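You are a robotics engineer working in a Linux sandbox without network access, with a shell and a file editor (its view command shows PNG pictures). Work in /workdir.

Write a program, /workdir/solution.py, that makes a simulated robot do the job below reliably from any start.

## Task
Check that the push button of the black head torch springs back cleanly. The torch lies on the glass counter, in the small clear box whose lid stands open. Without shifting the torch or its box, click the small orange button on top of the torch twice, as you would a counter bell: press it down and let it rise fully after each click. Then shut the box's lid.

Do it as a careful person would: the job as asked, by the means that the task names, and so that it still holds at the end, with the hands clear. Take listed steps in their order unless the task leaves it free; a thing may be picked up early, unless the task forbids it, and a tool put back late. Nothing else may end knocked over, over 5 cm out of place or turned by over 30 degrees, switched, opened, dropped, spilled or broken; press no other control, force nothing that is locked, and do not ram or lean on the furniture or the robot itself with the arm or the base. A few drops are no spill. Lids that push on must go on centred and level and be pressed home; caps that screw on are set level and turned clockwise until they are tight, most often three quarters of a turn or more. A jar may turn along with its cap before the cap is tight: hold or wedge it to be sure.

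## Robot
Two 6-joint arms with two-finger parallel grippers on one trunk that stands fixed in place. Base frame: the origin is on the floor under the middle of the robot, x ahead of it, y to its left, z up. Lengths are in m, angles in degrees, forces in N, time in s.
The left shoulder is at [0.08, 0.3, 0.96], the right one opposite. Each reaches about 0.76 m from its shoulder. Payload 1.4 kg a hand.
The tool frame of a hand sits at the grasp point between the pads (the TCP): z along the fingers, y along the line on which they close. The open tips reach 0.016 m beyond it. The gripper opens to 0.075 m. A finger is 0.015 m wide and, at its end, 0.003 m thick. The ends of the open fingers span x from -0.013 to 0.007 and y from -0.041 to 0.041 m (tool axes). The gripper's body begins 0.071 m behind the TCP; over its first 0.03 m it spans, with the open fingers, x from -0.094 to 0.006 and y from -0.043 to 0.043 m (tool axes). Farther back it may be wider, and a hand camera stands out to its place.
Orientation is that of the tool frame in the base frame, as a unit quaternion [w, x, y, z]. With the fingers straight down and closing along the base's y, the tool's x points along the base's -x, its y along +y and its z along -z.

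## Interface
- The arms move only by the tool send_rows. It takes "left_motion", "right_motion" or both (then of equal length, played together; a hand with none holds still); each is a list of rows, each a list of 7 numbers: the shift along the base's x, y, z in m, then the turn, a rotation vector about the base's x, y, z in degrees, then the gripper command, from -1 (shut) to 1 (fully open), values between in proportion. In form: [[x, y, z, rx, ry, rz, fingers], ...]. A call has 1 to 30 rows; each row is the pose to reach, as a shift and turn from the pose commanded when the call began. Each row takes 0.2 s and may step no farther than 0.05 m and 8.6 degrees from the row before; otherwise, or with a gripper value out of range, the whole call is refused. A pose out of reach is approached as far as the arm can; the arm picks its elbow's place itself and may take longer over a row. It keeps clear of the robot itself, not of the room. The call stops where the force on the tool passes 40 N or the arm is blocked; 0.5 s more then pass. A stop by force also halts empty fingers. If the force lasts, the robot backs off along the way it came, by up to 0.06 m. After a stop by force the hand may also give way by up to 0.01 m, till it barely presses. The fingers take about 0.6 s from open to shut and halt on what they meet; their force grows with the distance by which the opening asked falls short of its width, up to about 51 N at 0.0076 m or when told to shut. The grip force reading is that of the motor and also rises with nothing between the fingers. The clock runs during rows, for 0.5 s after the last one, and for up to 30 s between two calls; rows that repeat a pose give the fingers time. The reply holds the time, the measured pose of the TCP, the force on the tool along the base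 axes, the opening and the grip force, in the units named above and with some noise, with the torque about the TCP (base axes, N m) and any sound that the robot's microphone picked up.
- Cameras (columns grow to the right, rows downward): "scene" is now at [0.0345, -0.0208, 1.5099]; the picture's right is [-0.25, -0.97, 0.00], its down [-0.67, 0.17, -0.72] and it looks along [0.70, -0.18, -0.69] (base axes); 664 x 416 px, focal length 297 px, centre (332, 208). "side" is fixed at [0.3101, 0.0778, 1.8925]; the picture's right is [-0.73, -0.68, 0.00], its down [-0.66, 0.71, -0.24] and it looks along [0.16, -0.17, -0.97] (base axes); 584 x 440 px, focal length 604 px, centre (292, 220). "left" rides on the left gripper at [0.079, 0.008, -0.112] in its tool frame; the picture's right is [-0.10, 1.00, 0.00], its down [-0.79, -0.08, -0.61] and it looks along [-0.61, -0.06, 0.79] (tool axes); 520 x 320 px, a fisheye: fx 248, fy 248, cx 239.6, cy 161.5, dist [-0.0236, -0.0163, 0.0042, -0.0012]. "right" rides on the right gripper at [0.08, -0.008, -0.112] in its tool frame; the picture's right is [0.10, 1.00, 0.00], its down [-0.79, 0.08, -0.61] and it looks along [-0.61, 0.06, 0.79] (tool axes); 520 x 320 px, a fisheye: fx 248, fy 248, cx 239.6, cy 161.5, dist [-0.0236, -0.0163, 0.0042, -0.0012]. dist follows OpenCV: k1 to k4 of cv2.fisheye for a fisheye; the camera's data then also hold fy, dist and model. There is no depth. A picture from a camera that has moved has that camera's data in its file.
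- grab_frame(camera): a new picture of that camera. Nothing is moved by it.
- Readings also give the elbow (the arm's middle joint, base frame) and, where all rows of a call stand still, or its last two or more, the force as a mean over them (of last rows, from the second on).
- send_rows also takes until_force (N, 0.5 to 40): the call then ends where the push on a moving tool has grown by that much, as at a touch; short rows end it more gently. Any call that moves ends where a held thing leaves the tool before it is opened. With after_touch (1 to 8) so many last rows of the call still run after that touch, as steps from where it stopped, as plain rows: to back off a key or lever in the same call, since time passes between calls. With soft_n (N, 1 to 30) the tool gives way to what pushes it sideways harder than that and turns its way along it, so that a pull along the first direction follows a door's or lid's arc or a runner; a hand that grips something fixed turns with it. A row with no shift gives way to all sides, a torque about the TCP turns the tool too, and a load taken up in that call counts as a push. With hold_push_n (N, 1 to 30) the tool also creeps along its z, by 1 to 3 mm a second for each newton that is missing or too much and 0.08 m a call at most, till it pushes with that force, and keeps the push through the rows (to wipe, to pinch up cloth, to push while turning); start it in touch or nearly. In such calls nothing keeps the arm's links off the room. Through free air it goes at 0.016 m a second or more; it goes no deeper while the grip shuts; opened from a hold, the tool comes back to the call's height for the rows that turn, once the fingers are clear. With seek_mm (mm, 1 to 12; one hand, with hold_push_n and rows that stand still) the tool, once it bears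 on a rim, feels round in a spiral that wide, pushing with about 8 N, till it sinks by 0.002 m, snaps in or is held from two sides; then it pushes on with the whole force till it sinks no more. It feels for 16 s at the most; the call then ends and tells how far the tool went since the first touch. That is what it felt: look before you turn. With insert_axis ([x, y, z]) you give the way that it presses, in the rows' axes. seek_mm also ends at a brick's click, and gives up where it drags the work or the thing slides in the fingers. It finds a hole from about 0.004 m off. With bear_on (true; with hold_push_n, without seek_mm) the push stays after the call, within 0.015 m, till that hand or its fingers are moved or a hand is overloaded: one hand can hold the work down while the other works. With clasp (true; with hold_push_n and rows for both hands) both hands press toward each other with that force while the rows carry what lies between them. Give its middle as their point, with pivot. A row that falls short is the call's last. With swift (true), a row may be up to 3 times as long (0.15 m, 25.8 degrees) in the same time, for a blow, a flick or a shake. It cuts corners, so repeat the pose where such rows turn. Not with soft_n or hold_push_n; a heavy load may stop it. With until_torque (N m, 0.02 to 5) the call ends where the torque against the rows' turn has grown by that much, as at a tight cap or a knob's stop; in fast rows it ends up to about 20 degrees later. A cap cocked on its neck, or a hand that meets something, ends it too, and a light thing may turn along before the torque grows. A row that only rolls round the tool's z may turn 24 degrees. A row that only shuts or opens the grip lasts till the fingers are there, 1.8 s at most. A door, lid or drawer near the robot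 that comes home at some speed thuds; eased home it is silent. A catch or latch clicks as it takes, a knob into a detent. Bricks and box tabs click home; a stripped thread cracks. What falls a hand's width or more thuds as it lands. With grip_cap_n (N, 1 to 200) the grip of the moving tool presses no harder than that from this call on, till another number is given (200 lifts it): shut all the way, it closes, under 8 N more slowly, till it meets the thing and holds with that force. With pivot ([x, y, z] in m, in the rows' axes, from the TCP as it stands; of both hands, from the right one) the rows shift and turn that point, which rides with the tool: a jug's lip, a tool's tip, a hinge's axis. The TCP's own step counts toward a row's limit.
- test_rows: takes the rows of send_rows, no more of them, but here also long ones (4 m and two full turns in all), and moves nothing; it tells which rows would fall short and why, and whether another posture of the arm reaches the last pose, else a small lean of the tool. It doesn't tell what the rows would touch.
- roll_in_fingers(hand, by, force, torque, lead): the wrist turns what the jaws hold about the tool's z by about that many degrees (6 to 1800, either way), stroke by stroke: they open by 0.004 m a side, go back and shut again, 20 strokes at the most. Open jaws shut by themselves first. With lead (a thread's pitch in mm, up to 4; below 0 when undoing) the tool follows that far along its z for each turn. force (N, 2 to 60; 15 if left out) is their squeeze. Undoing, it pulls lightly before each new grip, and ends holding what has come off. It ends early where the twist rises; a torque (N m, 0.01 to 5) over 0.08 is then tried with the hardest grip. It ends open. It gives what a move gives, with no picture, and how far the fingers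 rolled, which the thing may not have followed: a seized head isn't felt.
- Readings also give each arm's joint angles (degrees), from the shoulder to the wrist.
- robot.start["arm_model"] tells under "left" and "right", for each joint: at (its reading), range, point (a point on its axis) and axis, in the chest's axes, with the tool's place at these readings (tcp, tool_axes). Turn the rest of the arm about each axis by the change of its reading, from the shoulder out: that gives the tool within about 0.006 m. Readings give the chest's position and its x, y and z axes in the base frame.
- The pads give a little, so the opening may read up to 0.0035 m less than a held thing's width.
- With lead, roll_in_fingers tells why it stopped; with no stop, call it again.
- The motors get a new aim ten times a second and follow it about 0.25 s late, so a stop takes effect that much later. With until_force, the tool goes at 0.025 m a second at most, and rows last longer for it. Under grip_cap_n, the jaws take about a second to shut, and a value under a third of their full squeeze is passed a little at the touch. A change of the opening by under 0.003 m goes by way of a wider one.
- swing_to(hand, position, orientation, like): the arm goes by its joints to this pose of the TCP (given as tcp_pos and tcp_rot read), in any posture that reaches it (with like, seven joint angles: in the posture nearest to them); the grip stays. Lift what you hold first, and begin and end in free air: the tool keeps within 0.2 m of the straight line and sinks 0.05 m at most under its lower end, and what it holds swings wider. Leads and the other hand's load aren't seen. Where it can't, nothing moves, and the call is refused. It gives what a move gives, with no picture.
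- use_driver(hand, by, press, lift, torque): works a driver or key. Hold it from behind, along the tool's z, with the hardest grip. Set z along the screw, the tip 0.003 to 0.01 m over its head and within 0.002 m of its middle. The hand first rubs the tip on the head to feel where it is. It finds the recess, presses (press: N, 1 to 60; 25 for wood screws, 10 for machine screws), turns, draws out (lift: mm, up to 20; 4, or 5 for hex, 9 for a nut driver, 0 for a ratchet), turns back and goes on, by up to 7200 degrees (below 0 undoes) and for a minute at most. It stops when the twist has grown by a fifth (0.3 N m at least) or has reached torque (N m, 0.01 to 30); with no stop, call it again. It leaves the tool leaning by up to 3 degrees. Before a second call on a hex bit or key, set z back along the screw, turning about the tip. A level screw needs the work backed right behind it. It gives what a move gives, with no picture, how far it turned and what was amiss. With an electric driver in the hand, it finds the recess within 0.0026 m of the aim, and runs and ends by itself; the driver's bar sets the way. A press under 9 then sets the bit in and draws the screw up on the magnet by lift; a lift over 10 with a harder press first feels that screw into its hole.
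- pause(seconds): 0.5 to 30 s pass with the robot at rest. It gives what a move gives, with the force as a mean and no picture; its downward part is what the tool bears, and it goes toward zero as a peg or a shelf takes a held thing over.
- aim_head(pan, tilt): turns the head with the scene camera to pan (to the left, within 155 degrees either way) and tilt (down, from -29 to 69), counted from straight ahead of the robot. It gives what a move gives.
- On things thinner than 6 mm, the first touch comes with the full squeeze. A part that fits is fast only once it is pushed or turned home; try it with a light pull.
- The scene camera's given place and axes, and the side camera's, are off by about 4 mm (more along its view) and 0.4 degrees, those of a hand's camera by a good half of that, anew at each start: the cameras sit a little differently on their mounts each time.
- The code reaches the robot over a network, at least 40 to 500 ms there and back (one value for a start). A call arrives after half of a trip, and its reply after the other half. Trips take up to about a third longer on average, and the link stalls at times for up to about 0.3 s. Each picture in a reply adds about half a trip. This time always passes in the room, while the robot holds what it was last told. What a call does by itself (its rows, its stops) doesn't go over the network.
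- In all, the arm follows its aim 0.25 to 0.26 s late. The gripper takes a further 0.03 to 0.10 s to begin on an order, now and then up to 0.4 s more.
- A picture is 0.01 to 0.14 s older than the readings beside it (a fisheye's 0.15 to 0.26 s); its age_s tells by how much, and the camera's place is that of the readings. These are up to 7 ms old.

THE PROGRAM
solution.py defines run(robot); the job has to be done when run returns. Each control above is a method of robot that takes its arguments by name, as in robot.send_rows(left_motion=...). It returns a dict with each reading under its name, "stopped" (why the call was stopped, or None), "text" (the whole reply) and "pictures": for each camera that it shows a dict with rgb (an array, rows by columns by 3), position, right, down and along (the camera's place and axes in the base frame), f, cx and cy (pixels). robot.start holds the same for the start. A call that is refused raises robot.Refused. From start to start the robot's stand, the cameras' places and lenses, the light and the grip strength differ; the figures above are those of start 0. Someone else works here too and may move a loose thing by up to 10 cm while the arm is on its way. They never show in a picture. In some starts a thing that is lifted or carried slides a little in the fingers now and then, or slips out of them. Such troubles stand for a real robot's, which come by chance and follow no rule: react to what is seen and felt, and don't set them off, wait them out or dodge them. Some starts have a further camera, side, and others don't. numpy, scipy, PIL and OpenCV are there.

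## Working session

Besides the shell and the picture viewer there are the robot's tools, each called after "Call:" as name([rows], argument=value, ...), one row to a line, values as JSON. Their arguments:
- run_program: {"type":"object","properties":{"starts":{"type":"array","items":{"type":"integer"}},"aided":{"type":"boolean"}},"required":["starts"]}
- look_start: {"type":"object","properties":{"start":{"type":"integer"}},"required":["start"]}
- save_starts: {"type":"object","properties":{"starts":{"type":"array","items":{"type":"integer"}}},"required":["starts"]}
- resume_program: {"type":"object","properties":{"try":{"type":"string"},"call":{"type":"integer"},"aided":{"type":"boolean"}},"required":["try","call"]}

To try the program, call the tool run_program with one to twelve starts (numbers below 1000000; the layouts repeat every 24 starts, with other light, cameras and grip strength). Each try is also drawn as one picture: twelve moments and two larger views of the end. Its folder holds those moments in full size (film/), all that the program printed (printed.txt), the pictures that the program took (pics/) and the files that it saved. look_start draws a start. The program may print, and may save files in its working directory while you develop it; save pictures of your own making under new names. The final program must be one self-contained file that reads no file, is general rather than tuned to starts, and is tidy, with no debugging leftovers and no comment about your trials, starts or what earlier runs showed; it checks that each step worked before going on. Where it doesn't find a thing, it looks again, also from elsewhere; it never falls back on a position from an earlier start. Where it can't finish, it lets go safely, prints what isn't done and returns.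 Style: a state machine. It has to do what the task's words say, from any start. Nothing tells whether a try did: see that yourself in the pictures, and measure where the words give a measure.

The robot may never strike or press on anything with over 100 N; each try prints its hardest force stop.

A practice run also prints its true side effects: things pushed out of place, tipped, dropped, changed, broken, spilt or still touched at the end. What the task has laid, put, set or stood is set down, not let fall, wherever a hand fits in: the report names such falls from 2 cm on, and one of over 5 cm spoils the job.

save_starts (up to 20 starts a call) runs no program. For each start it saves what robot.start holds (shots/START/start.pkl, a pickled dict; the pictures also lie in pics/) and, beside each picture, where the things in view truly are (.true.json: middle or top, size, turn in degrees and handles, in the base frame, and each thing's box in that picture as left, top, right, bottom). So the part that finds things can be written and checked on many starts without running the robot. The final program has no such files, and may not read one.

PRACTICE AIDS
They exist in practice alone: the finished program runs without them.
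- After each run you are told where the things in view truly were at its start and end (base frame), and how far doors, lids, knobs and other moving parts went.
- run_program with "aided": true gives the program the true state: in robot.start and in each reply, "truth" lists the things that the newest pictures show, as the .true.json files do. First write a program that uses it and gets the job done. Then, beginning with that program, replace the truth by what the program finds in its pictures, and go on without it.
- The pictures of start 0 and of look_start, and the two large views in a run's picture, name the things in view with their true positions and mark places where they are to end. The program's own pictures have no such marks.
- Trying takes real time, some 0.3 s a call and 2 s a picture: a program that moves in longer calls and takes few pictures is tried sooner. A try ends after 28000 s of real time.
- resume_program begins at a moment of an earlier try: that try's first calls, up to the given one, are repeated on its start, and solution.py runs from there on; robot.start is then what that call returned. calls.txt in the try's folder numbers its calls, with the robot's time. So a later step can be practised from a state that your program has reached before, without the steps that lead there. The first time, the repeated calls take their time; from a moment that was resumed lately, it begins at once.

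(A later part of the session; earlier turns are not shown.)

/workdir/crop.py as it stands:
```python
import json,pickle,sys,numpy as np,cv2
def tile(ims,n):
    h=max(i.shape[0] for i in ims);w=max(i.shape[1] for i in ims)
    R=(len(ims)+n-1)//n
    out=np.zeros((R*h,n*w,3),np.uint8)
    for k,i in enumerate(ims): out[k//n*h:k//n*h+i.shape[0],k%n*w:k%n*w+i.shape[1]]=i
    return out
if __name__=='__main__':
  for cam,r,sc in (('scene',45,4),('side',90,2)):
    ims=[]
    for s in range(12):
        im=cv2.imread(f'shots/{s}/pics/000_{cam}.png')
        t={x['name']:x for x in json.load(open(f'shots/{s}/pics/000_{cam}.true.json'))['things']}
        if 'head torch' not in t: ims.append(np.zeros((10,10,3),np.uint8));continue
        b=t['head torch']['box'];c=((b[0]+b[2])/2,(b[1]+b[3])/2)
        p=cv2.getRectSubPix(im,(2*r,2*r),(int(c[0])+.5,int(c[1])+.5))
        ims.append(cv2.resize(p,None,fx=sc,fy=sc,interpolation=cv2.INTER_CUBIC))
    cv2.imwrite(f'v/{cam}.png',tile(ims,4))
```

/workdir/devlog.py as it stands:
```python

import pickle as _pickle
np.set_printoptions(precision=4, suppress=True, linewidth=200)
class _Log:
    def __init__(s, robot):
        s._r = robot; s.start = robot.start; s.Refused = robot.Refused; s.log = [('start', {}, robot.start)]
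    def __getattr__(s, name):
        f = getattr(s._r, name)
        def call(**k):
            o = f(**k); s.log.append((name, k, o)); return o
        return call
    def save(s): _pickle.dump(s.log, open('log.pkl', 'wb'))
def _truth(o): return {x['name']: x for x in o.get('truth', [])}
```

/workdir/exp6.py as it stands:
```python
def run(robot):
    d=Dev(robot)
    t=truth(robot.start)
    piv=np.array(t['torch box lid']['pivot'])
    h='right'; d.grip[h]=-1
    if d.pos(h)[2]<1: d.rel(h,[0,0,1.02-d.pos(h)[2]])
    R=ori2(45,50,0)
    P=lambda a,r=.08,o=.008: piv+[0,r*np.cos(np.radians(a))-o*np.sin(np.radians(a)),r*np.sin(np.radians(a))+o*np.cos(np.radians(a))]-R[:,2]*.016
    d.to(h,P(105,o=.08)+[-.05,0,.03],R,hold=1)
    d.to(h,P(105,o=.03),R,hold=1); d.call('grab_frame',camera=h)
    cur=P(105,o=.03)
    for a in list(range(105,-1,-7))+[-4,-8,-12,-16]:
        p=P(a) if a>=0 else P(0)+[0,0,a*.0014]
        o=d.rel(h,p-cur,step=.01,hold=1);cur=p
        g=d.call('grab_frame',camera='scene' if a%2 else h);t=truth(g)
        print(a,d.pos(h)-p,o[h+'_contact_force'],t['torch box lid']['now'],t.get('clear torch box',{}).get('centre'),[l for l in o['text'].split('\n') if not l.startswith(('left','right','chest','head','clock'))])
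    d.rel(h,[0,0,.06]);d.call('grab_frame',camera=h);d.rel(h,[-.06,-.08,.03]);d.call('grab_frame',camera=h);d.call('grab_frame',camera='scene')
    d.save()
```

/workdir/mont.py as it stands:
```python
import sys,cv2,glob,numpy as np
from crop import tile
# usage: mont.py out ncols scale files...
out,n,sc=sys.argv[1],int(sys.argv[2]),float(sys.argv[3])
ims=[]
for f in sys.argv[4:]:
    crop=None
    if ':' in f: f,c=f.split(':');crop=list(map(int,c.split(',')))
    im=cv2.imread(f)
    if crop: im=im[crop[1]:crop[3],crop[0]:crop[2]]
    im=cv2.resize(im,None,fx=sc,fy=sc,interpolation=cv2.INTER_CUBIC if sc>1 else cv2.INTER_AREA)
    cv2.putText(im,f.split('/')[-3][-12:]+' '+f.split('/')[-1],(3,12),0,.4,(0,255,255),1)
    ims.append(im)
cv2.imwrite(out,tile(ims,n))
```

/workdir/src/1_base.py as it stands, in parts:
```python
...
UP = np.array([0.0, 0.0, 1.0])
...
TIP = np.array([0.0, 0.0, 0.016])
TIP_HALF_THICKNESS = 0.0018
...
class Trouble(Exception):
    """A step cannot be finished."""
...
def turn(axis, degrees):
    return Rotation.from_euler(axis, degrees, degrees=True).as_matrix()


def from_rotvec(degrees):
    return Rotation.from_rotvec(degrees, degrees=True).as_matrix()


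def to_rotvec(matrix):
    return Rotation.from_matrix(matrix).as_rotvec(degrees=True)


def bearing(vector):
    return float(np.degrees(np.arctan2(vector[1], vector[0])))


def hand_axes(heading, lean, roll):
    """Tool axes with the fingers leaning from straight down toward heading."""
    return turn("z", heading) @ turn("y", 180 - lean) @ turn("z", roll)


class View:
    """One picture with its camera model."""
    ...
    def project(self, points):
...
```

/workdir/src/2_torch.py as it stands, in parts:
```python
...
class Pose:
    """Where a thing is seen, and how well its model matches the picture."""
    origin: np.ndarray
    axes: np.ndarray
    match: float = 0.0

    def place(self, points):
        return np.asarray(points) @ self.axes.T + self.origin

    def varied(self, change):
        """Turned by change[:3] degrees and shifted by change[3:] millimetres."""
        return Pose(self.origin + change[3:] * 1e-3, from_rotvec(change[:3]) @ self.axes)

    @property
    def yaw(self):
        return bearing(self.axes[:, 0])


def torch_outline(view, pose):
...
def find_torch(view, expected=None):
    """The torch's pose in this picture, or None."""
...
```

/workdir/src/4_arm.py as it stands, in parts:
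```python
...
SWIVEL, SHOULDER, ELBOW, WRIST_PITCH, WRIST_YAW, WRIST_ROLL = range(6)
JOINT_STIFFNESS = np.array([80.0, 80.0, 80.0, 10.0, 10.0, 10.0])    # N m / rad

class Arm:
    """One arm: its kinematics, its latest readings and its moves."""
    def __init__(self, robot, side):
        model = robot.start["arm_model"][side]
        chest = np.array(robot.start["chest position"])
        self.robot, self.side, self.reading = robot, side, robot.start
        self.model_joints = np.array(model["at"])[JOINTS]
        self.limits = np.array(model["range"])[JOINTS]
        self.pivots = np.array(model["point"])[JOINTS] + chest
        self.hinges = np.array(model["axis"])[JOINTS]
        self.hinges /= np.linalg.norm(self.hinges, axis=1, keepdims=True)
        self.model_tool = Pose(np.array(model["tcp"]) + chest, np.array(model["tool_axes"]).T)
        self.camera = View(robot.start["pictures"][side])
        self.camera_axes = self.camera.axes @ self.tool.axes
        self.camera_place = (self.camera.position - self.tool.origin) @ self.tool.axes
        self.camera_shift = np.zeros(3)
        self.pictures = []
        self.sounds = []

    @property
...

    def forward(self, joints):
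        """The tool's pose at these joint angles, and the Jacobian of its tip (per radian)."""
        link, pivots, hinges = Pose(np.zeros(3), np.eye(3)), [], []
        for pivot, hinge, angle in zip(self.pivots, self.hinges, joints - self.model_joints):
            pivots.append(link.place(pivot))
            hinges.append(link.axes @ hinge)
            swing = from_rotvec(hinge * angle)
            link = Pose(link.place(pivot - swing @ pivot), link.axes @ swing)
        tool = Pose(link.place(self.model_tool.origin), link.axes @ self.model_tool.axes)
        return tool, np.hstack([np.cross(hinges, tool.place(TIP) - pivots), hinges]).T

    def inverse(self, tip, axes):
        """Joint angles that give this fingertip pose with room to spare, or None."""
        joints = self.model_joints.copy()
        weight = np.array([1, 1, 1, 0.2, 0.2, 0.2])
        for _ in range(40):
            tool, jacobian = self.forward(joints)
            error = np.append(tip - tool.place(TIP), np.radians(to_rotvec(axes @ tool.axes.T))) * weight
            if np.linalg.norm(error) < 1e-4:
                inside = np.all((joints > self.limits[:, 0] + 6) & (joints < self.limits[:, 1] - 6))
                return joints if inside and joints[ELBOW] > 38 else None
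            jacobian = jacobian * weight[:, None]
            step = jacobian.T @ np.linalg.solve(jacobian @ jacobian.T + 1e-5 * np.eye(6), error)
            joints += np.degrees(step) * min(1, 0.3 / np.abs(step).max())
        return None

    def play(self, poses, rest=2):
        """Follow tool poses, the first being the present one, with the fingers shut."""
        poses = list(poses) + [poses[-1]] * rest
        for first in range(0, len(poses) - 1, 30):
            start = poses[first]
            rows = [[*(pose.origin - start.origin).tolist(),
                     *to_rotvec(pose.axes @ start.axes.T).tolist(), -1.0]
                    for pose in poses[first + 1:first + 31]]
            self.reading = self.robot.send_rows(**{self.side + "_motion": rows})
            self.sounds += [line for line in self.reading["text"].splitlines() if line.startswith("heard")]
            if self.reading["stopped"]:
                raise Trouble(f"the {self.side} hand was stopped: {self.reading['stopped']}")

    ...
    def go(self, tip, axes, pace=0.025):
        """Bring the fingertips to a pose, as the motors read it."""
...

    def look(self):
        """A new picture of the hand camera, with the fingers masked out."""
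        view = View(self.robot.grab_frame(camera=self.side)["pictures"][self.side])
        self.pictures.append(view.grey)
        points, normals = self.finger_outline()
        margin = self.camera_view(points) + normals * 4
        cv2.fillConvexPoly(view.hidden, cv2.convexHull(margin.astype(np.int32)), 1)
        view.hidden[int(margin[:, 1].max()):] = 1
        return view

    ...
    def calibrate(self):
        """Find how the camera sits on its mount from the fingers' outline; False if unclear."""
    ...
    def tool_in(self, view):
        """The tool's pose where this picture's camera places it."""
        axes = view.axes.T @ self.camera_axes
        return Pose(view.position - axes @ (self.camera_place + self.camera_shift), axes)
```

View /workdir/runs/010_start0/film.png

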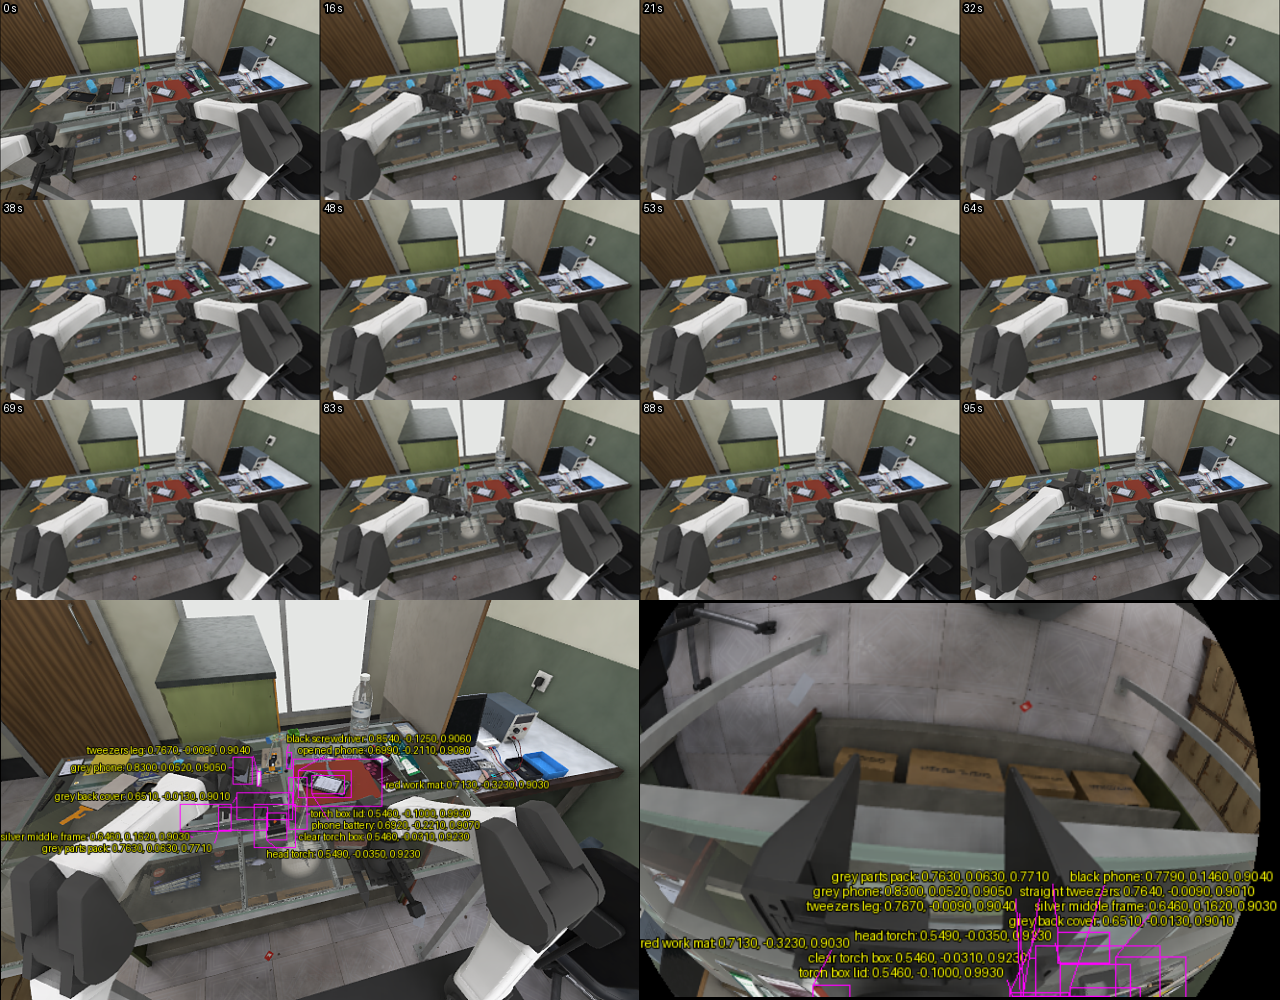

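```bash
cd /workdir; R=runs/010_start0/pics; python3 mont.py v/p1.png 3 3 $R/030_left.png:170,90,310,210 $R/055_left.png:170,90,310,210 $R/059_left.png:170,90,310,210 $R/066_left.png:170,90,310,210 $R/068_left.png:170,90,310,210 $R/073_left.png:170,90,310,210; cat runs/010_start0/calls.txt | sed -n 1,12p | cut -c1-200
cat > tq.py <<'EOF'
import pickle,sys
exec(open('src/1_base.py').read()+open('src/2_torch.py').read()+open('src/4_arm.py').read())
np.set_printoptions(precision=2,suppress=True,linewidth=200,sign=' ')
class Fake: pass
log=pickle.load(open(sys.argv[1]+'/log.pkl','rb'));r=Fake();r.start=log[0][2];a=Arm(r,'left')
cmd=a.tool
def ik(pose,q):
    q=q.copy()
    for _ in range(20):
        t,J=a.forward(q); e=np.append(pose.place(TIP)-t.place(TIP),np.radians(to_rotvec(pose.axes@t.axes.T)))
        q+=np.degrees(np.linalg.solve(J,e))
    return q
for i,(n,k,o) in enumerate(log):
    if n=='send_rows' and 'left_motion' in k:
        row=np.array(k['left_motion'][-1]); cmd=Pose(cmd.origin+row[:3],from_rotvec(row[3:6])@cmd.axes)
        a.reading=o; q=a.joints; t,J=a.forward(q)
        F=np.array(o['left_contact_force']);M=np.array(o['left_moment'])+np.cross(t.origin-t.place(TIP),F)
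        qc=ik(cmd,q)
        print(i,'q',q,'qc',qc,'qc-q',qc-q,'tau',-J.T@np.r_[F,M], 'click' if 'click' in o['text'] else '')
EOF
python3 tq.py runs/010_start0
```

```text
1 2.9 s send_rows
2 7.0 s send_rows
3 7.1 s grab_frame
4 11.8 s send_rows
5 11.9 s grab_frame
6 16.0 s send_rows
7 16.1 s grab_frame
8 18.3 s send_rows
9 19.3 s send_rows
10 20.3 s send_rows
11 21.3 s send_rows
12 22.4 s send_rows
1 q [-0.5  4.2 91.4 85.1 90.4 -0.4] qc [-0.22  4.37 91.13 85.31 90.46 -0.33] qc-q [ 0.28  0.17 -0.27  0.21  0.06  0.07] tau [ 0.1  -0.41 -1.02 -0.48 -0.09 -0.01] 
2 q [ 26.3  10.3  91.5  28.3  85.1  85. ] qc [ 26.67  10.71  91.42  28.13  84.84  85.52] qc-q [ 0.37  0.41 -0.08 -0.17 -0.26  0.52] tau [ 0.06  0.54  0.06 -0.16  0.01  0.04] 
4 q [ 27.8  37.1  57.7  50.   86.2  85.8] qc [ 28.22  37.8   56.77  50.71  86.56  86.15] qc-q [ 0.42  0.7  -0.93  0.71  0.36  0.35] tau [-0.55 -1.19 -1.98 -1.49  0.13  0.34] 
6 q [ 29.7  36.9  64.3  43.8  87.7  87.1] qc [ 29.79  37.62  65.11  42.83  88.11  87.16] qc-q [ 0.09  0.72  0.81 -0.97  0.41  0.06] tau [ 0.3   0.5   0.18 -0.08  0.02 -0.05] 
8 q [ 29.8  39.5  65.3  42.9  88.9  87.2] qc [ 29.79  40.25  64.89  42.92  89.35  87.17] qc-q [-0.01  0.75 -0.41  0.02  0.45 -0.03] tau [-0.37 -0.13 -1.38 -1.28  0.18  0.26] 
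9 q [ 29.7  39.5  64.8  43.3  89.1  87.2] qc [ 29.79  39.83  64.91  42.67  89.35  87.17] qc-q [ 0.09  0.33  0.11 -0.63  0.25 -0.03] tau [-0.03  0.29 -0.09 -0.23  0.08  0.07] 
10 q [ 29.8  39.5  64.9  42.9  89.1  87.2] qc [ 29.79  39.57  64.92  42.66  89.1   87.18] qc-q [-0.01  0.07  0.02 -0.24  0.   -0.02] tau [ 0.6  -0.31  0.3   0.44 -0.21 -0.09] 
11 q [ 29.8  39.5  64.9  42.9  89.1  87.2] qc [ 29.79  39.29  64.92  42.94  89.1   87.18] qc-q [-0.01 -0.21  0.02  0.04  0.   -0.02] tau [-0.    0.21  0.48  0.38  0.01 -0.05] 
12 q [ 29.8  39.4  64.9  42.9  89.1  87.2] qc [ 29.79  39.02  64.92  43.2   89.1   87.18] qc-q [-0.01 -0.38  0.02  0.3   0.   -0.02] tau [ 0.65  0.64  1.22  0.94 -0.2  -0.13] 
13 q [ 29.8  39.4  64.9  43.1  89.1  87.2] qc [ 29.79  38.76  64.91  43.45  89.1   87.18] qc-q [-0.01 -0.64  0.01  0.35  0.   -0.02] tau [ 0.65 -0.    0.36  0.38 -0.23 -0.01] 
14 q [ 29.7  39.3  65.   43.2  88.9  87.2] qc [ 29.79  38.52  64.9   43.46  88.85  87.18] qc-q [ 0.09 -0.78 -0.1   0.26 -0.05 -0.02] tau [ 0.29 -0.5   0.31  0.56 -0.16 -0.06] 
15 q [ 29.8  39.2  65.   43.2  88.9  87.3] qc [ 29.79  38.52  64.9   43.46  88.6   87.18] qc-q [-0.01 -0.68 -0.1   0.26 -0.3  -0.12] tau [ 0.   -0.05  0.67  0.72 -0.03 -0.12] 
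17 q [ 29.8  39.1  65.1  43.   89.1  87.2] qc [ 29.79  38.52  64.89  43.03  89.05  87.18] qc-q [-0.01 -0.58 -0.21  0.03 -0.05 -0.02] tau [ 0.72  0.08  1.06  1.   -0.26 -0.19] 
18 q [ 29.7  39.1  65.   43.1  89.1  87.2] qc [ 29.79  38.52  64.89  42.61  89.39  87.17] qc-q [ 0.09 -0.58 -0.11 -0.49  0.29 -0.03] tau [ 0.05 -0.62 -0.12  0.15 -0.07 -0.04] 
19 q [ 29.8  39.1  65.   42.7  89.2  87.2] qc [ 29.79  38.53  64.89  42.17  89.39  87.17] qc-q [-0.01 -0.57 -0.11 -0.53  0.19 -0.03] tau [ 0.4  -0.88 -0.54 -0.17 -0.12 -0.01] 
20 q [ 29.7  39.1  65.   42.7  89.2  87.2] qc [ 29.79  38.53  64.89  42.17  89.64  87.17] qc-q [ 0.09 -0.57 -0.11 -0.53  0.44 -0.03] tau [-0.1  -0.47 -0.41 -0.21  0.05  0.02] 
21 q [ 29.8  39.1  65.1  42.3  89.6  87.2] qc [ 29.79  38.53  64.89  42.17  89.89  87.16] qc-q [-0.01 -0.57 -0.21 -0.13  0.29 -0.04] tau [ 0.48 -0.33 -0.19 -0.06 -0.14  0.02] 
22 q [ 29.8  39.   65.1  42.5  89.6  87.2] qc [ 29.79  38.52  64.89  42.48  89.58  87.16] qc-q [-0.01 -0.48 -0.21 -0.02 -0.02 -0.04] tau [ 0.   -0.48  0.11  0.33 -0.05 -0.05] 
23 q [ 29.8  39.1  65.1  42.5  89.5  87.2] qc [ 29.79  38.52  64.89  42.48  89.33  87.17] qc-q [-0.01 -0.58 -0.21 -0.02 -0.17 -0.03] tau [ 0.65 -0.3   0.1   0.25 -0.22 -0.02] 
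24 q [ 29.8  39.   65.1  42.5  89.5  87.2] qc [ 29.79  38.53  64.89  42.48  89.08  87.17] qc-q [-0.01 -0.47 -0.21 -0.02 -0.42 -0.03] tau [ 0.5   0.22  0.7   0.6  -0.16 -0.07] 
26 q [ 29.7  39.   65.2  42.4  89.2  87.1] qc [ 29.79  38.72  64.9   42.47  89.08  87.17] qc-q [ 0.09 -0.28 -0.3   0.07 -0.12  0.07] tau [-0.18 -0.11  0.99  1.01  0.   -0.22] 
28 q [ 29.7  39.   65.3  42.3  89.2  87.1] qc [ 29.79  38.93  64.91  42.47  89.08  87.17] qc-q [ 0.09 -0.07 -0.39  0.17 -0.12  0.07] tau [ 0.5   0.67  1.48  1.12 -0.2  -0.25] 
30 q [ 29.8  39.1  65.   42.9  89.3  87.2] qc [ 29.79  39.13  64.91  42.47  89.08  87.17] qc-q [-0.01  0.03 -0.09 -0.43 -0.22 -0.03] tau [-0.01 -0.3  -0.46 -0.31 -0.    0.12] 
32 q [ 29.8  39.1  65.   42.6  89.3  87.2] qc [ 29.79  39.33  64.91  42.47  89.08  87.17] qc-q [-0.01  0.23 -0.09 -0.13 -0.22 -0.03] tau [ 0.02  0.36  0.54  0.34  0.02 -0.06] 
34 q [ 29.8  39.   65.3  42.3  89.3  87.2] qc [ 29.79  39.54  64.91  42.47  89.08  87.17] qc-q [-0.01  0.54 -0.39  0.17 -0.22 -0.03] tau [ 0.53 -0.07  0.28  0.28 -0.19 -0.01] 
36 q [ 29.8  39.1  65.2  42.6  89.3  87.2] qc [ 29.79  39.75  64.91  42.47  89.08  87.17] qc-q [-0.01  0.65 -0.29 -0.13 -0.22 -0.03] tau [-0.19 -0.37 -1.7  -1.53  0.12  0.3 ] 
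38 q [ 29.8  39.1  65.2  42.5  89.3  87.2] qc [ 29.79  39.96  64.9   42.48  89.08  87.17] qc-q [-0.01  0.86 -0.3  -0.02 -0.22 -0.03] tau [ 0.09  0.34 -0.1  -0.27  0.01  0.03] 
40 q [ 29.8  39.8  64.8  42.8  89.3  87.2] qc [ 29.79  40.17  64.89  42.48  89.08  87.17] qc-q [-0.01  0.37  0.09 -0.32 -0.22 -0.03] tau [ 0.25  0.42 -0.1  -0.29 -0.05  0.11] 
42 q [ 29.8  39.8  64.8  42.7  89.3  87.2] qc [ 29.79  40.38  64.88  42.48  89.08  87.17] qc-q [-0.01  0.58  0.08 -0.22 -0.22 -0.03] tau [-0.23  0.36  0.03 -0.17  0.08  0.03] 
44 q [ 29.8  39.9  64.8  42.6  89.3  87.2] qc [ 29.79  40.59  64.87  42.49  89.08  87.17] qc-q [-0.01  0.69  0.07 -0.11 -0.22 -0.03] tau [ 0.25  0.3   0.12 -0.06 -0.1  -0.02] 
46 q [ 29.8  40.4  64.8  42.6  89.3  87.2] qc [ 29.79  40.8   64.86  42.49  89.08  87.17] qc-q [-0.01  0.4   0.06 -0.11 -0.22 -0.03] tau [-0.37 -0.42 -1.21 -1.01  0.11  0.19] 
48 q [ 29.8  40.4  64.8  42.6  89.3  87.2] qc [ 29.79  41.01  64.86  42.5   89.08  87.17] qc-q [-0.01  0.61  0.06 -0.1  -0.22 -0.03] tau [-0.25  0.63  0.37  0.05  0.09 -0.02] 
50 q [ 29.8  40.4  65.3  42.2  89.3  87.2] qc [ 29.79  41.22  64.85  42.5   89.08  87.17] qc-q [-0.01  0.82 -0.45  0.3  -0.22 -0.03] tau [-0.49 -0.44 -1.4  -1.18  0.15  0.22] 
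52 q [ 29.8  40.4  65.3  42.2  89.3  87.2] qc [ 29.79  41.43  64.84  42.5   89.08  87.17] qc-q [-0.01  1.03 -0.46  0.3  -0.22 -0.03] tau [ 0.06 -0.62 -1.37 -1.08 -0.03  0.23] 
54 q [ 29.8  40.4  65.3  42.2  89.3  87.2] qc [ 29.79  41.64  64.82  42.51  89.08  87.17] qc-q [-0.01  1.24 -0.48  0.31 -0.22 -0.03] tau [-0.11  0.36 -0.58 -0.75  0.09  0.14] 
56 q [ 29.8  40.4  65.4  42.   89.3  87.2] qc [ 29.79  41.86  64.81  42.52  89.08  87.17] qc-q [-0.01  1.46 -0.59  0.52 -0.22 -0.03] tau [-0.33  1.19  0.87  0.26  0.13 -0.01] 
58 q [ 29.7  40.7  65.2  42.   89.3  87.2] qc [ 29.79  42.08  64.79  42.52  89.08  87.17] qc-q [ 0.09  1.38 -0.41  0.52 -0.22 -0.03] tau [ 0.03  1.4   0.38 -0.28  0.05  0.07] click
60 q [ 29.8  40.7  65.2  41.9  89.3  87.2] qc [ 29.79  42.29  64.77  42.53  89.08  87.17] qc-q [-0.01  1.59 -0.43  0.63 -0.22 -0.03] tau [-0.17  0.29 -0.63 -0.8   0.06  0.19] 
62 q [ 29.8  41.1  64.7  42.1  89.3  87.2] qc [ 29.79  42.51  64.75  42.54  89.08  87.17] qc-q [-0.01  1.41  0.05  0.44 -0.22 -0.03] tau [-0.25  0.38 -0.69 -0.87  0.13  0.17] 
64 q [ 29.8  41.1  64.6  42.   89.3  87.2] qc [ 29.79  42.73  64.72  42.55  89.08  87.17] qc-q [-0.01  1.63  0.12  0.55 -0.22 -0.03] tau [-0.41  1.13 -0.02 -0.57  0.19  0.12] 
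66 q [ 29.8  41.4  64.2  41.9  89.2  87.2] qc [ 29.79  42.96  64.7   42.56  89.08  87.17] qc-q [-0.01  1.56  0.5   0.66 -0.12 -0.03] tau [-0.12  1.03 -0.43 -0.92  0.13  0.15] 
68 q [ 29.8  41.4  64.3  41.9  89.2  87.2] qc [ 29.79  43.18  64.67  42.57  89.08  87.17] qc-q [-0.01  1.78  0.37  0.67 -0.12 -0.03] tau [-0.17  1.48  0.39 -0.31  0.13  0.07] 
70 q [ 29.7  41.6  64.1  41.8  89.   87.2] qc [ 29.79  43.41  64.63  42.58  89.08  87.17] qc-q [ 0.09  1.81  0.53  0.78  0.08 -0.03] tau [-0.31  1.12 -0.2  -0.71  0.17  0.15] 
72 q [ 29.8  41.7  64.2  41.2  89.1  87.2] qc [ 29.79  43.64  64.6   42.59  89.08  87.17] qc-q [-0.01  1.94  0.4   1.39 -0.02 -0.03] tau [-0.01  0.96 -0.87 -1.3   0.14  0.29] 
74 q [ 29.8  41.8  64.3  40.7  89.   87.2] qc [ 29.79  43.87  64.56  42.6   89.08  87.17] qc-q [-0.01  2.07  0.26  1.9   0.08 -0.03] tau [-0.08  1.2  -0.59 -1.1   0.1   0.28] 
76 q [ 29.8  41.7  64.4  40.7  89.   87.2] qc [ 29.79  44.1   64.52  42.62  89.08  87.17] qc-q [-0.01  2.4   0.12  1.92  0.08 -0.03] tau [ 0.15  2.21  0.83 -0.19  0.07  0.1 ] 
78 q [ 29.7  41.9  64.2  40.7  88.9  87.2] qc [ 29.79  44.33  64.48  42.63  89.08  87.17] qc-q [ 0.09  2.43  0.28  1.93  0.18 -0.03] tau [ 0.09  1.78  0.24 -0.57  0.07  0.12] 
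80 q [ 29.8  41.9  64.2  40.5  88.9  87.2] qc [ 29.79  44.57  64.43  42.64  89.08  87.17] qc-q [-0.01  2.67  0.23  2.14  0.18 -0.03] tau [-0.47  2.05  0.54 -0.4   0.23  0.13] 
82 q [ 29.8  42.4  63.4  40.8  88.9  87.2] qc [ 29.79  44.81  64.39  42.66  89.08  87.17] qc-q [-0.01  2.41  0.99  1.86  0.18 -0.03] tau [-0.14  2.22  0.61 -0.38  0.12  0.11] 
84 q [ 29.8  42.4  63.4  40.7  88.9  87.2] qc [ 29.79  45.05  64.33  42.68  89.08  87.17] qc-q [-0.01  2.65  0.93  1.98  0.18 -0.03] tau [-0.53  2.42  1.21  0.09  0.26  0.02] 
86 q [ 29.8  42.6  63.2  40.5  88.8  87.3] qc [ 29.79  45.29  64.28  42.69  89.08  87.17] qc-q [-0.01  2.69  1.08  2.19  0.28 -0.13] tau [-0.49  2.07  0.07 -0.85  0.26  0.18] 
88 q [ 29.8  43.   62.8  40.4  88.8  87.3] qc [ 29.79  45.54  64.22  42.71  89.08  87.17] qc-q [-0.01  2.54  1.42  2.31  0.28 -0.13] tau [-0.95  1.91 -0.56 -1.35  0.44  0.27] 
90 q [ 29.8  43.1  62.6  40.5  88.7  87.4] qc [ 29.79  44.8   64.4   42.66  89.08  87.17] qc-q [-0.01  1.7   1.8   2.16  0.38 -0.23] tau [-0.38  1.73  0.42 -0.38  0.19  0.09] 
92 q [ 29.7  43.   62.7  40.4  88.7  87.4] qc [ 29.79  44.08  64.54  42.62  89.08  87.17] qc-q [ 0.09  1.08  1.84  2.22  0.38 -0.23] tau [-0.06  2.09  1.56  0.62  0.07 -0.08] 
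94 q [ 29.7  42.9  63.   40.   88.7  87.4] qc [ 29.79  43.38  64.65  42.6   89.08  87.17] qc-q [ 0.09  0.48  1.65  2.6   0.38 -0.23] tau [ 0.29  2.11  2.32  1.37 -0.08 -0.22] 
96 q [ 29.7  42.8  63.2  39.9  88.7  87.4] qc [ 29.79  42.69  64.73  42.59  89.08  87.17] qc-q [ 0.09 -0.11  1.53  2.69  0.38 -0.23] tau [ 0.23  1.94  2.47  1.61 -0.06 -0.26] 
98 q [ 29.7  42.5  63.6  39.8  88.7  87.4] qc [ 29.79  42.03  64.77  42.59  89.08  87.17] qc-q [ 0.09 -0.47  1.17  2.79  0.38 -0.23] tau [ 0.27  1.02  1.42  1.   -0.04 -0.14] 
100 q [ 29.8  41.5  64.5  40.3  88.7  87.4] qc [ 29.79  41.38  64.79  42.61  89.08  87.17] qc-q [-0.01 -0.12  0.29  2.31  0.38 -0.23] tau [-0.37  0.97  2.09  1.67  0.07 -0.29] 
102 q [ 29.8  41.4  64.5  40.6  88.7  87.4] qc [ 29.79  40.74  64.8   42.61  89.08  87.17] qc-q [-0.01 -0.66  0.3   2.01  0.38 -0.23] tau [ 0.55  0.11  0.75  0.74 -0.19 -0.07] click
104 q [ 29.7  41.2  64.4  41.5  88.7  87.4] qc [ 29.79  40.12  64.78  42.63  89.08  87.17] qc-q [ 0.09 -1.08  0.38  1.13  0.38 -0.23] tau [ 0.01 -0.38 -0.05  0.17 -0.03 -0.04] 
106 q [ 29.6  41.8  52.   54.7  88.6  87.3] qc [ 29.79  41.49  51.05  54.99  89.08  87.17] qc-q [ 0.19 -0.31 -0.95  0.29  0.48 -0.13] tau [ 0.2  -0.79 -0.61 -0.26 -0.1   0.01] 
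```

View /workdir/v/p1.png

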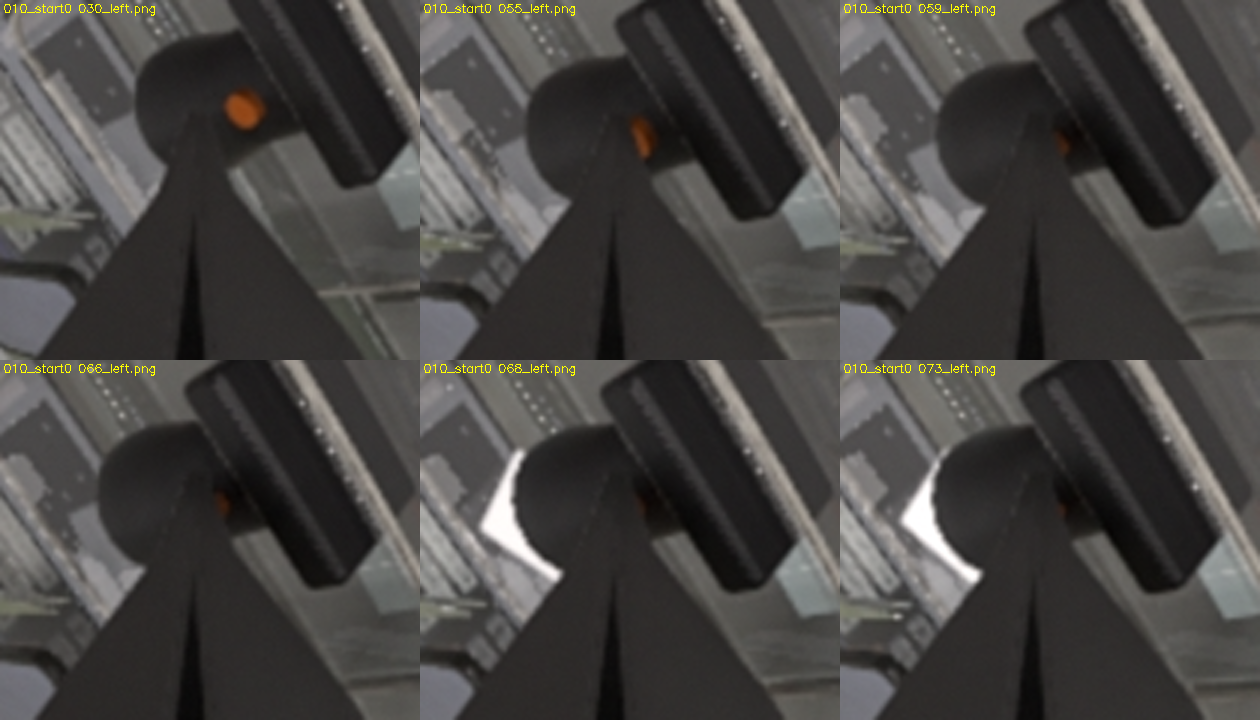

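```bash
cd /workdir; R=runs/010_start0; ls $R/film $R/pics | tail -32 | tr '\n' ' '; L=$(ls $R/pics/*_left.png | tail -1); F=$(ls $R/film/* | tail -3); echo $L $F; python3 - <<'EOF'
import pickle,cv2,numpy as np
log=pickle.load(open('/workdir/runs/010_start0/log.pkl','rb'))
print(log[58][2]['text']); print(log[58][2].keys()); print(log[59][2]['text'])
ims=[log[i][2]['pictures']['left']['rgb'][...,::-1] for i in (3,25,59,105)]
cv2.imwrite('/workdir/v/p2.png',np.vstack([np.hstack(ims[:2]),np.hstack(ims[2:])]))
EOF
```

```text
086_left.json 086_left.png 088_left.json 088_left.png 091_left.json 091_left.png 093_left.json 093_left.png 095_left.json 095_left.png 098_left.json 098_left.png 100_left.json 100_left.png 103_left.json 103_left.png 105_left.json 105_left.png 107_left.json 107_left.png 109_left.json 109_left.png 112_left.json 112_left.png 114_left.json 114_left.png 116_left.json 116_left.png 118_left.json 118_left.png 121_left.json 121_left.png runs/010_start0/pics/121_left.png runs/010_start0/film/09_83s.png runs/010_start0/film/10_88s.png runs/010_start0/film/11_95s.png
clock: 55.8
left_tcp_pos: [0.5317, -0.0226, 0.9467]
left_tcp_rot: [0.14, -0.46, 0.844, -0.239]
left_contact_force: [-2.3, 1.6, 2.7]
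left_moment: [0.09, 0.0, 0.02]
left_grip_width: 0.0001
left_grip_force: 36.5
left_joint angles: [29.7, 40.7, 0.0, 65.2, 42.0, 89.3, 87.2]
left_elbow: [0.2283, 0.2062, 1.1602]
right_tcp_pos: [0.2996, -0.2432, 0.8843]
right_tcp_rot: [0.001, 0.0, 1.0, 0.006]
right_contact_force: [-0.8, 0.1, -0.7]
right_moment: [0.01, -0.06, 0.02]
right_grip_width: 0.0749
right_grip_force: 0.0
right_joint angles: [11.0, 7.7, 0.0, 118.7, 53.4, 89.3, 10.9]
right_elbow: [0.1152, -0.2881, 1.2237]
left joints allow a turn about the tool's z of: [210.0, -30.0]
chest position: [-0.0001, 0.0, 0.9601]
chest axes: [[1.0, 0.0, 0.0], [0.0, 1.0, 0.0], [0.0, 0.0, 1.0]]
head pan, tilt: [-14.5, 43.8]
heard: click
dict_keys(['stopped', 'text', 'clock', 'left_tcp_pos', 'left_tcp_rot', 'left_contact_force', 'left_moment', 'left_grip_width', 'left_grip_force', 'left_joint angles', 'left_elbow', 'right_tcp_pos', 'right_tcp_rot', 'right_contact_force', 'right_moment', 'right_grip_width', 'right_grip_force', 'right_joint angles', 'right_elbow', "left joints allow a turn about the tool's z of", 'chest position', 'chest axes', 'head pan, tilt', 'heard', 'truth', 'pictures'])
taken
```

View /workdir/v/p2.png

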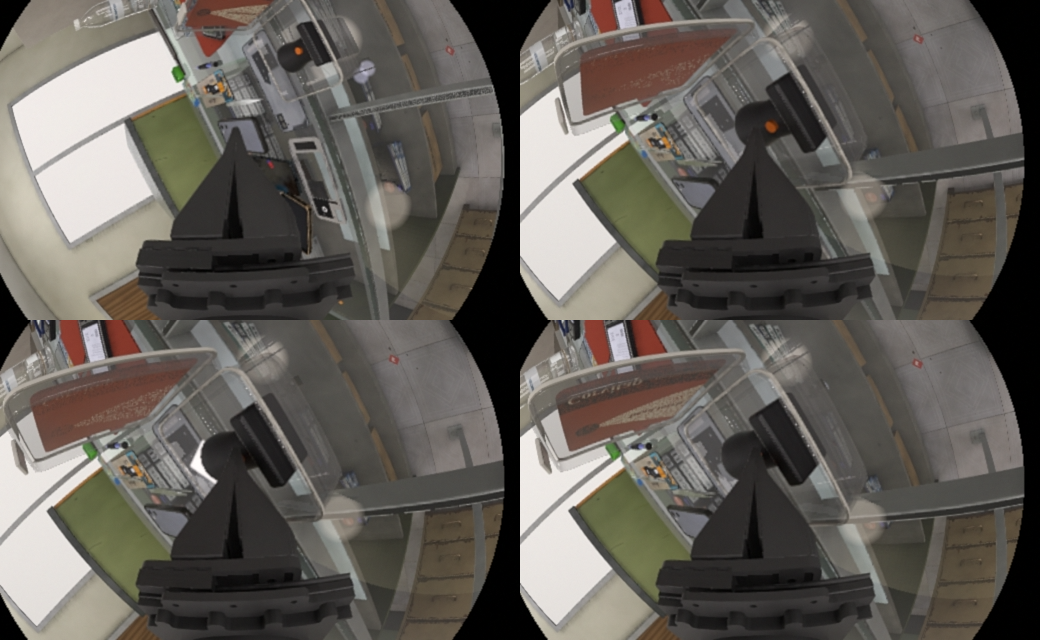

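```bash
cd /workdir; python3 - <<'EOF'
import pickle,cv2,numpy as np
log=pickle.load(open('/workdir/runs/010_start0/log.pkl','rb'))
print(repr(log[58][2]['heard']), log[57][2].get('heard'), log[56][2].get('heard','nokey'))
exec(open('src/1_base.py').read()+open('src/2_torch.py').read())
log=pickle.load(open('/workdir/runs/009_start0/log.pkl','rb'))
v0=View(log[0][2]['pictures']['scene']);p=find_torch(v0);print(p)
tiles=[]
for n,k,o in log:
    if n=='grab_frame' and k['camera']=='scene':
        v=View(o['pictures']['scene']);a={x['name']:x for x in o['truth']}['torch box lid']['now']
        c=v.project(p.place([0,-.02,.02])).astype(int)
        im=cv2.resize(v.rgb[c[1]-40:c[1]+40,c[0]-45:c[0]+45,::-1].astype(np.uint8),None,fx=4,fy=4,interpolation=cv2.INTER_CUBIC)
        q=np.array([(x,r,.014) for x,r in ((-.038,.01),(.038,.01),(.038,.09),(-.038,.09))])@turn('x',a).T+(.007,-.049,.005)
        px=(v.project(p.place(q))-c+(45,40)+.5)*4-.5
        cv2.polylines(im,[px.astype(np.int32)],True,(0,255,0),1);cv2.putText(im,str(a),(3,14),0,.5,(0,255,255),1)
        tiles.append(im)
print(len(tiles))
tiles=tiles[::2][:3]+tiles[-3:]
cv2.imwrite('v/p3.png',np.vstack([np.hstack(tiles[:3]),np.hstack(tiles[3:6])]))
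EOF
```

```text
'click' None nokey
Pose(origin=array([ 0.55621785, -0.0257879 ,  0.94100811]), axes=array([[ 9.99911725e-01,  1.32864495e-02, -1.07743245e-04],
       [-1.32864504e-02,  9.99911731e-01, -7.78433342e-06],
       [ 1.07630308e-04,  9.21517154e-06,  9.99999994e-01]]), match=0.6746031746031746)
9
```

View /workdir/v/p3.png

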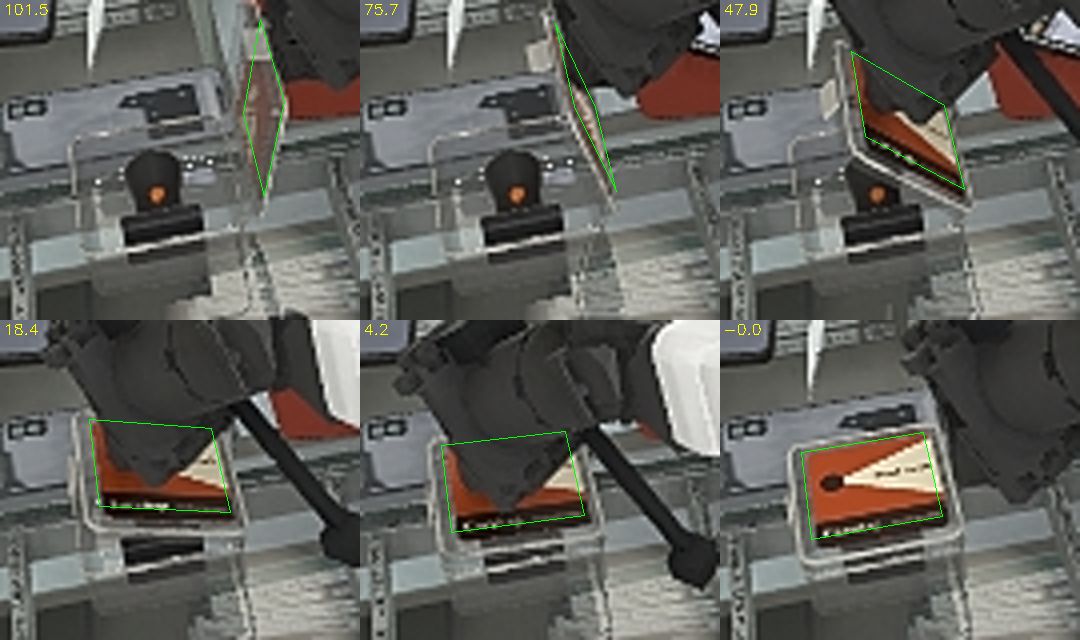

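```bash
cd /workdir; python3 - <<'EOF'
import re
s=open('src/4_arm.py').read()
a=s.index('    def play(self'); b=s.index('    def look(self')
new='''    def follow(self, path, pace=0.025, rest=2):
        """Lead the joints through these aims, at pace metres a row, with the fingers shut."""
        aims = [self.aim]
        for aim in path:
            before, after = self.forward(aims[-1])[0], self.forward(aim)[0]
            rows = np.ceil(max(np.linalg.norm(after.origin - before.origin) / pace,
                               np.linalg.norm(to_rotvec(after.axes @ before.axes.T)) / 6,
                               np.abs(aim - aims[-1]).max() / 6, 1))
            aims += list(np.linspace(aims[-1], aim, int(rows) + 1)[1:])
        aims += [aims[-1]] * rest
        for first in range(1, len(aims), 30):
            start, batch = self.forward(self.aim)[0], aims[first:first + 30]
            rows = [[*(pose.origin - start.origin).tolist(),
                     *to_rotvec(pose.axes @ start.axes.T).tolist(), -1.0]
                    for pose, _ in map(self.forward, batch)]
            self.reading = self.robot.send_rows(**{self.side + "_motion": rows})
            self.clicks += str(self.reading.get("heard")).count("click")
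            if self.reading["stopped"]:
                self.aim = self.joints
                raise Trouble(f"the {self.side} hand was stopped: {self.reading['stopped']}")
            self.aim = batch[-1]

    def shift(self, offset, pace=0.025):
        """Move the hand in a straight line without turning it."""
        tool = self.forward(self.aim)[0]
        shares = np.linspace(0, 1, int(np.linalg.norm(offset) / 0.02) + 2)[1:]
        self.follow([self.inverse(tool.place(TIP) + offset * share, tool.axes) for share in shares], pace)

    def creep(self, offset):
        """Shift the fingertips finely from the wrist, feeding it until friction lets it go."""
        wrist = [WRIST_PITCH, WRIST_YAW]
        goal = self.tip + offset
        for _ in range(8):
            levers = np.radians(self.forward(self.joints)[1][:2, wrist])
            wanted = np.linalg.solve(levers, (goal - self.tip)[:2])
            due = np.abs(wanted) * np.linalg.norm(levers, axis=0) > 0.0006
            if not due.any():
                return
            aim = self.aim.copy()
            aim[wrist] += due * np.sign(wanted) * np.maximum(np.abs(wanted), 0.25)
            self.follow([aim], pace=0.005, rest=1)

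'''
s=s[:a]+new+s[b:]
s=s.replace('''        self.sounds = []
''','''        self.aim = self.joints
        self.clicks = 0
''')
s=s.replace('''    def forward(self, joints):''','''    @property
    def tip(self):
        return self.tool.place(TIP)

    def forward(self, joints):''')
a=s.index('    def inverse(self'); b=s.index('    def follow(self')
s=s[:a]+'''    def inverse(self, tip, axes):
        """The joint angles that bring the fingertips nearest to this pose."""
        joints = self.model_joints.copy()
        weight = np.array([1, 1, 1, 0.2, 0.2, 0.2])
        for _ in range(40):
            tool, jacobian = self.forward(joints)
            error = np.append(tip - tool.place(TIP), np.radians(to_rotvec(axes @ tool.axes.T))) * weight
            if np.linalg.norm(error) < 1e-5:
                break
            jacobian = jacobian * weight[:, None]
            step = jacobian.T @ np.linalg.solve(jacobian @ jacobian.T + 1e-5 * np.eye(6), error)
            joints += np.degrees(step) * min(1, 0.3 / np.abs(step).max())
        return joints

    def reaches(self, tip, axes):
        """Whether this fingertip pose leaves the joints room to spare."""
        joints = self.inverse(tip, axes)
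        return (np.linalg.norm(self.forward(joints)[0].place(TIP) - tip) < 1e-3 and joints[ELBOW] > 38
                and np.all((joints > self.limits[:, 0] + 4) & (joints < self.limits[:, 1] - 4)))

'''+s[b:]
s=s.replace('[80.0, 80.0, 80.0, 10.0, 10.0, 10.0]','[80.0, 80.0, 80.0, 18.0, 18.0, 18.0]')
open('src/4_arm.py','w').write(s)
EOF
cat > exp8.py <<'EOF'
def run(robot):
    r=_Log(robot)
    try: _go(r)
    finally: r.save()
def _go(r):
    t=_truth(r.start); c=np.array(t['head torch']['centre']); b0=np.array([c[0]-.006,c[1],.941])
    torch=find_torch(View(r.start['pictures']['scene'])); print('head',torch.origin-b0,torch.yaw,torch.match)
    a=Arm(r,'left')
    if a.tool.origin[2]<1: a.shift(UP*(1.0-a.tool.origin[2]),pace=.04)
    b=torch.origin
    head=bearing(b-a.pivots[0])
    def axes(tip):
        for lean in range(10,70,5):
            if a.reaches(tip,hand_axes(head,lean,-90)): break
        print('heading',head,'lean',lean)
        return hand_axes(head,lean,-90)
    def see(tag,exp=None):
        v=a.look(); ok=a.calibrate(); p=find_torch(v,exp); tool=a.tool_in(v)
        if p is None: print(tag,'none'); return None,None
        low=np.sign(tool.axes[:,1]@p.axes[:,2])
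        edge=(tool.place(TIP-np.array([0,low*TIP_HALF_THICKNESS,0]))-p.origin)@p.axes
        t=_truth(r.log[-1][2])
        print(tag,'cal',ok,a.camera_shift*1e3,'m%.2f'%p.match,'seen',((p.origin-b0)*1e3).round(1),to_rotvec(p.axes).round(1),'edge',(edge*1e3).round(2),'btn',t.get('torch button',{}).get('now'),t.get('head torch',{}).get('centre'),t.get('clear torch box',{}).get('centre'))
        return p,edge
    a.follow([a.inverse(b+UP*.125,axes(b+UP*.125))]); p,e=see('far')
    b=a.tip-turn('z',p.yaw)@e
    R=axes(b+UP*.06)
    a.follow([a.inverse(b+UP*.06,R)]); p,e=see('mid')
    a.shift(turn('z',p.yaw)@(UP*.028-e),pace=.015); p,e=see('near',p)
    a.shift(turn('z',p.yaw)@(UP*.012-e),pace=.008); p,e=see('hover',p)
    for F in (0,1,1.5,2,2.5,3,4,5,6):
        for i in range(4):
            if np.linalg.norm(e[:2])<.0012: break
            n=len(r.log); a.creep(-turn('z',p.yaw)@e); print('calls',len(r.log)-n); p,e=see('   al%d'%i,p)
        J=a.forward(a.joints)[1]; lever=-J[2,SHOULDER]
        touch=a.aim.copy(); touch[SHOULDER]=a.joints[SHOULDER]+np.degrees(e[2]/lever)+.6
        press=touch+np.degrees(-J[2]*F/JOINT_STIFFNESS)
        hover=a.aim.copy(); hover[SHOULDER]=touch[SHOULDER]-1.2-np.degrees(.012/lever)
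        print('TAP',F,'err',(a.aim-a.joints).round(2))
        a.follow([touch,press,press,press,touch,hover],pace=.006)
        print('    heard',a.reading.get('heard'),a.reading['clock'])
        p,e=see('   after',p)
    a.shift(UP*.05)
EOF
cat src/1_base.py src/2_torch.py src/4_arm.py devlog.py exp8.py > solution.py
```

```text
(no output)
```

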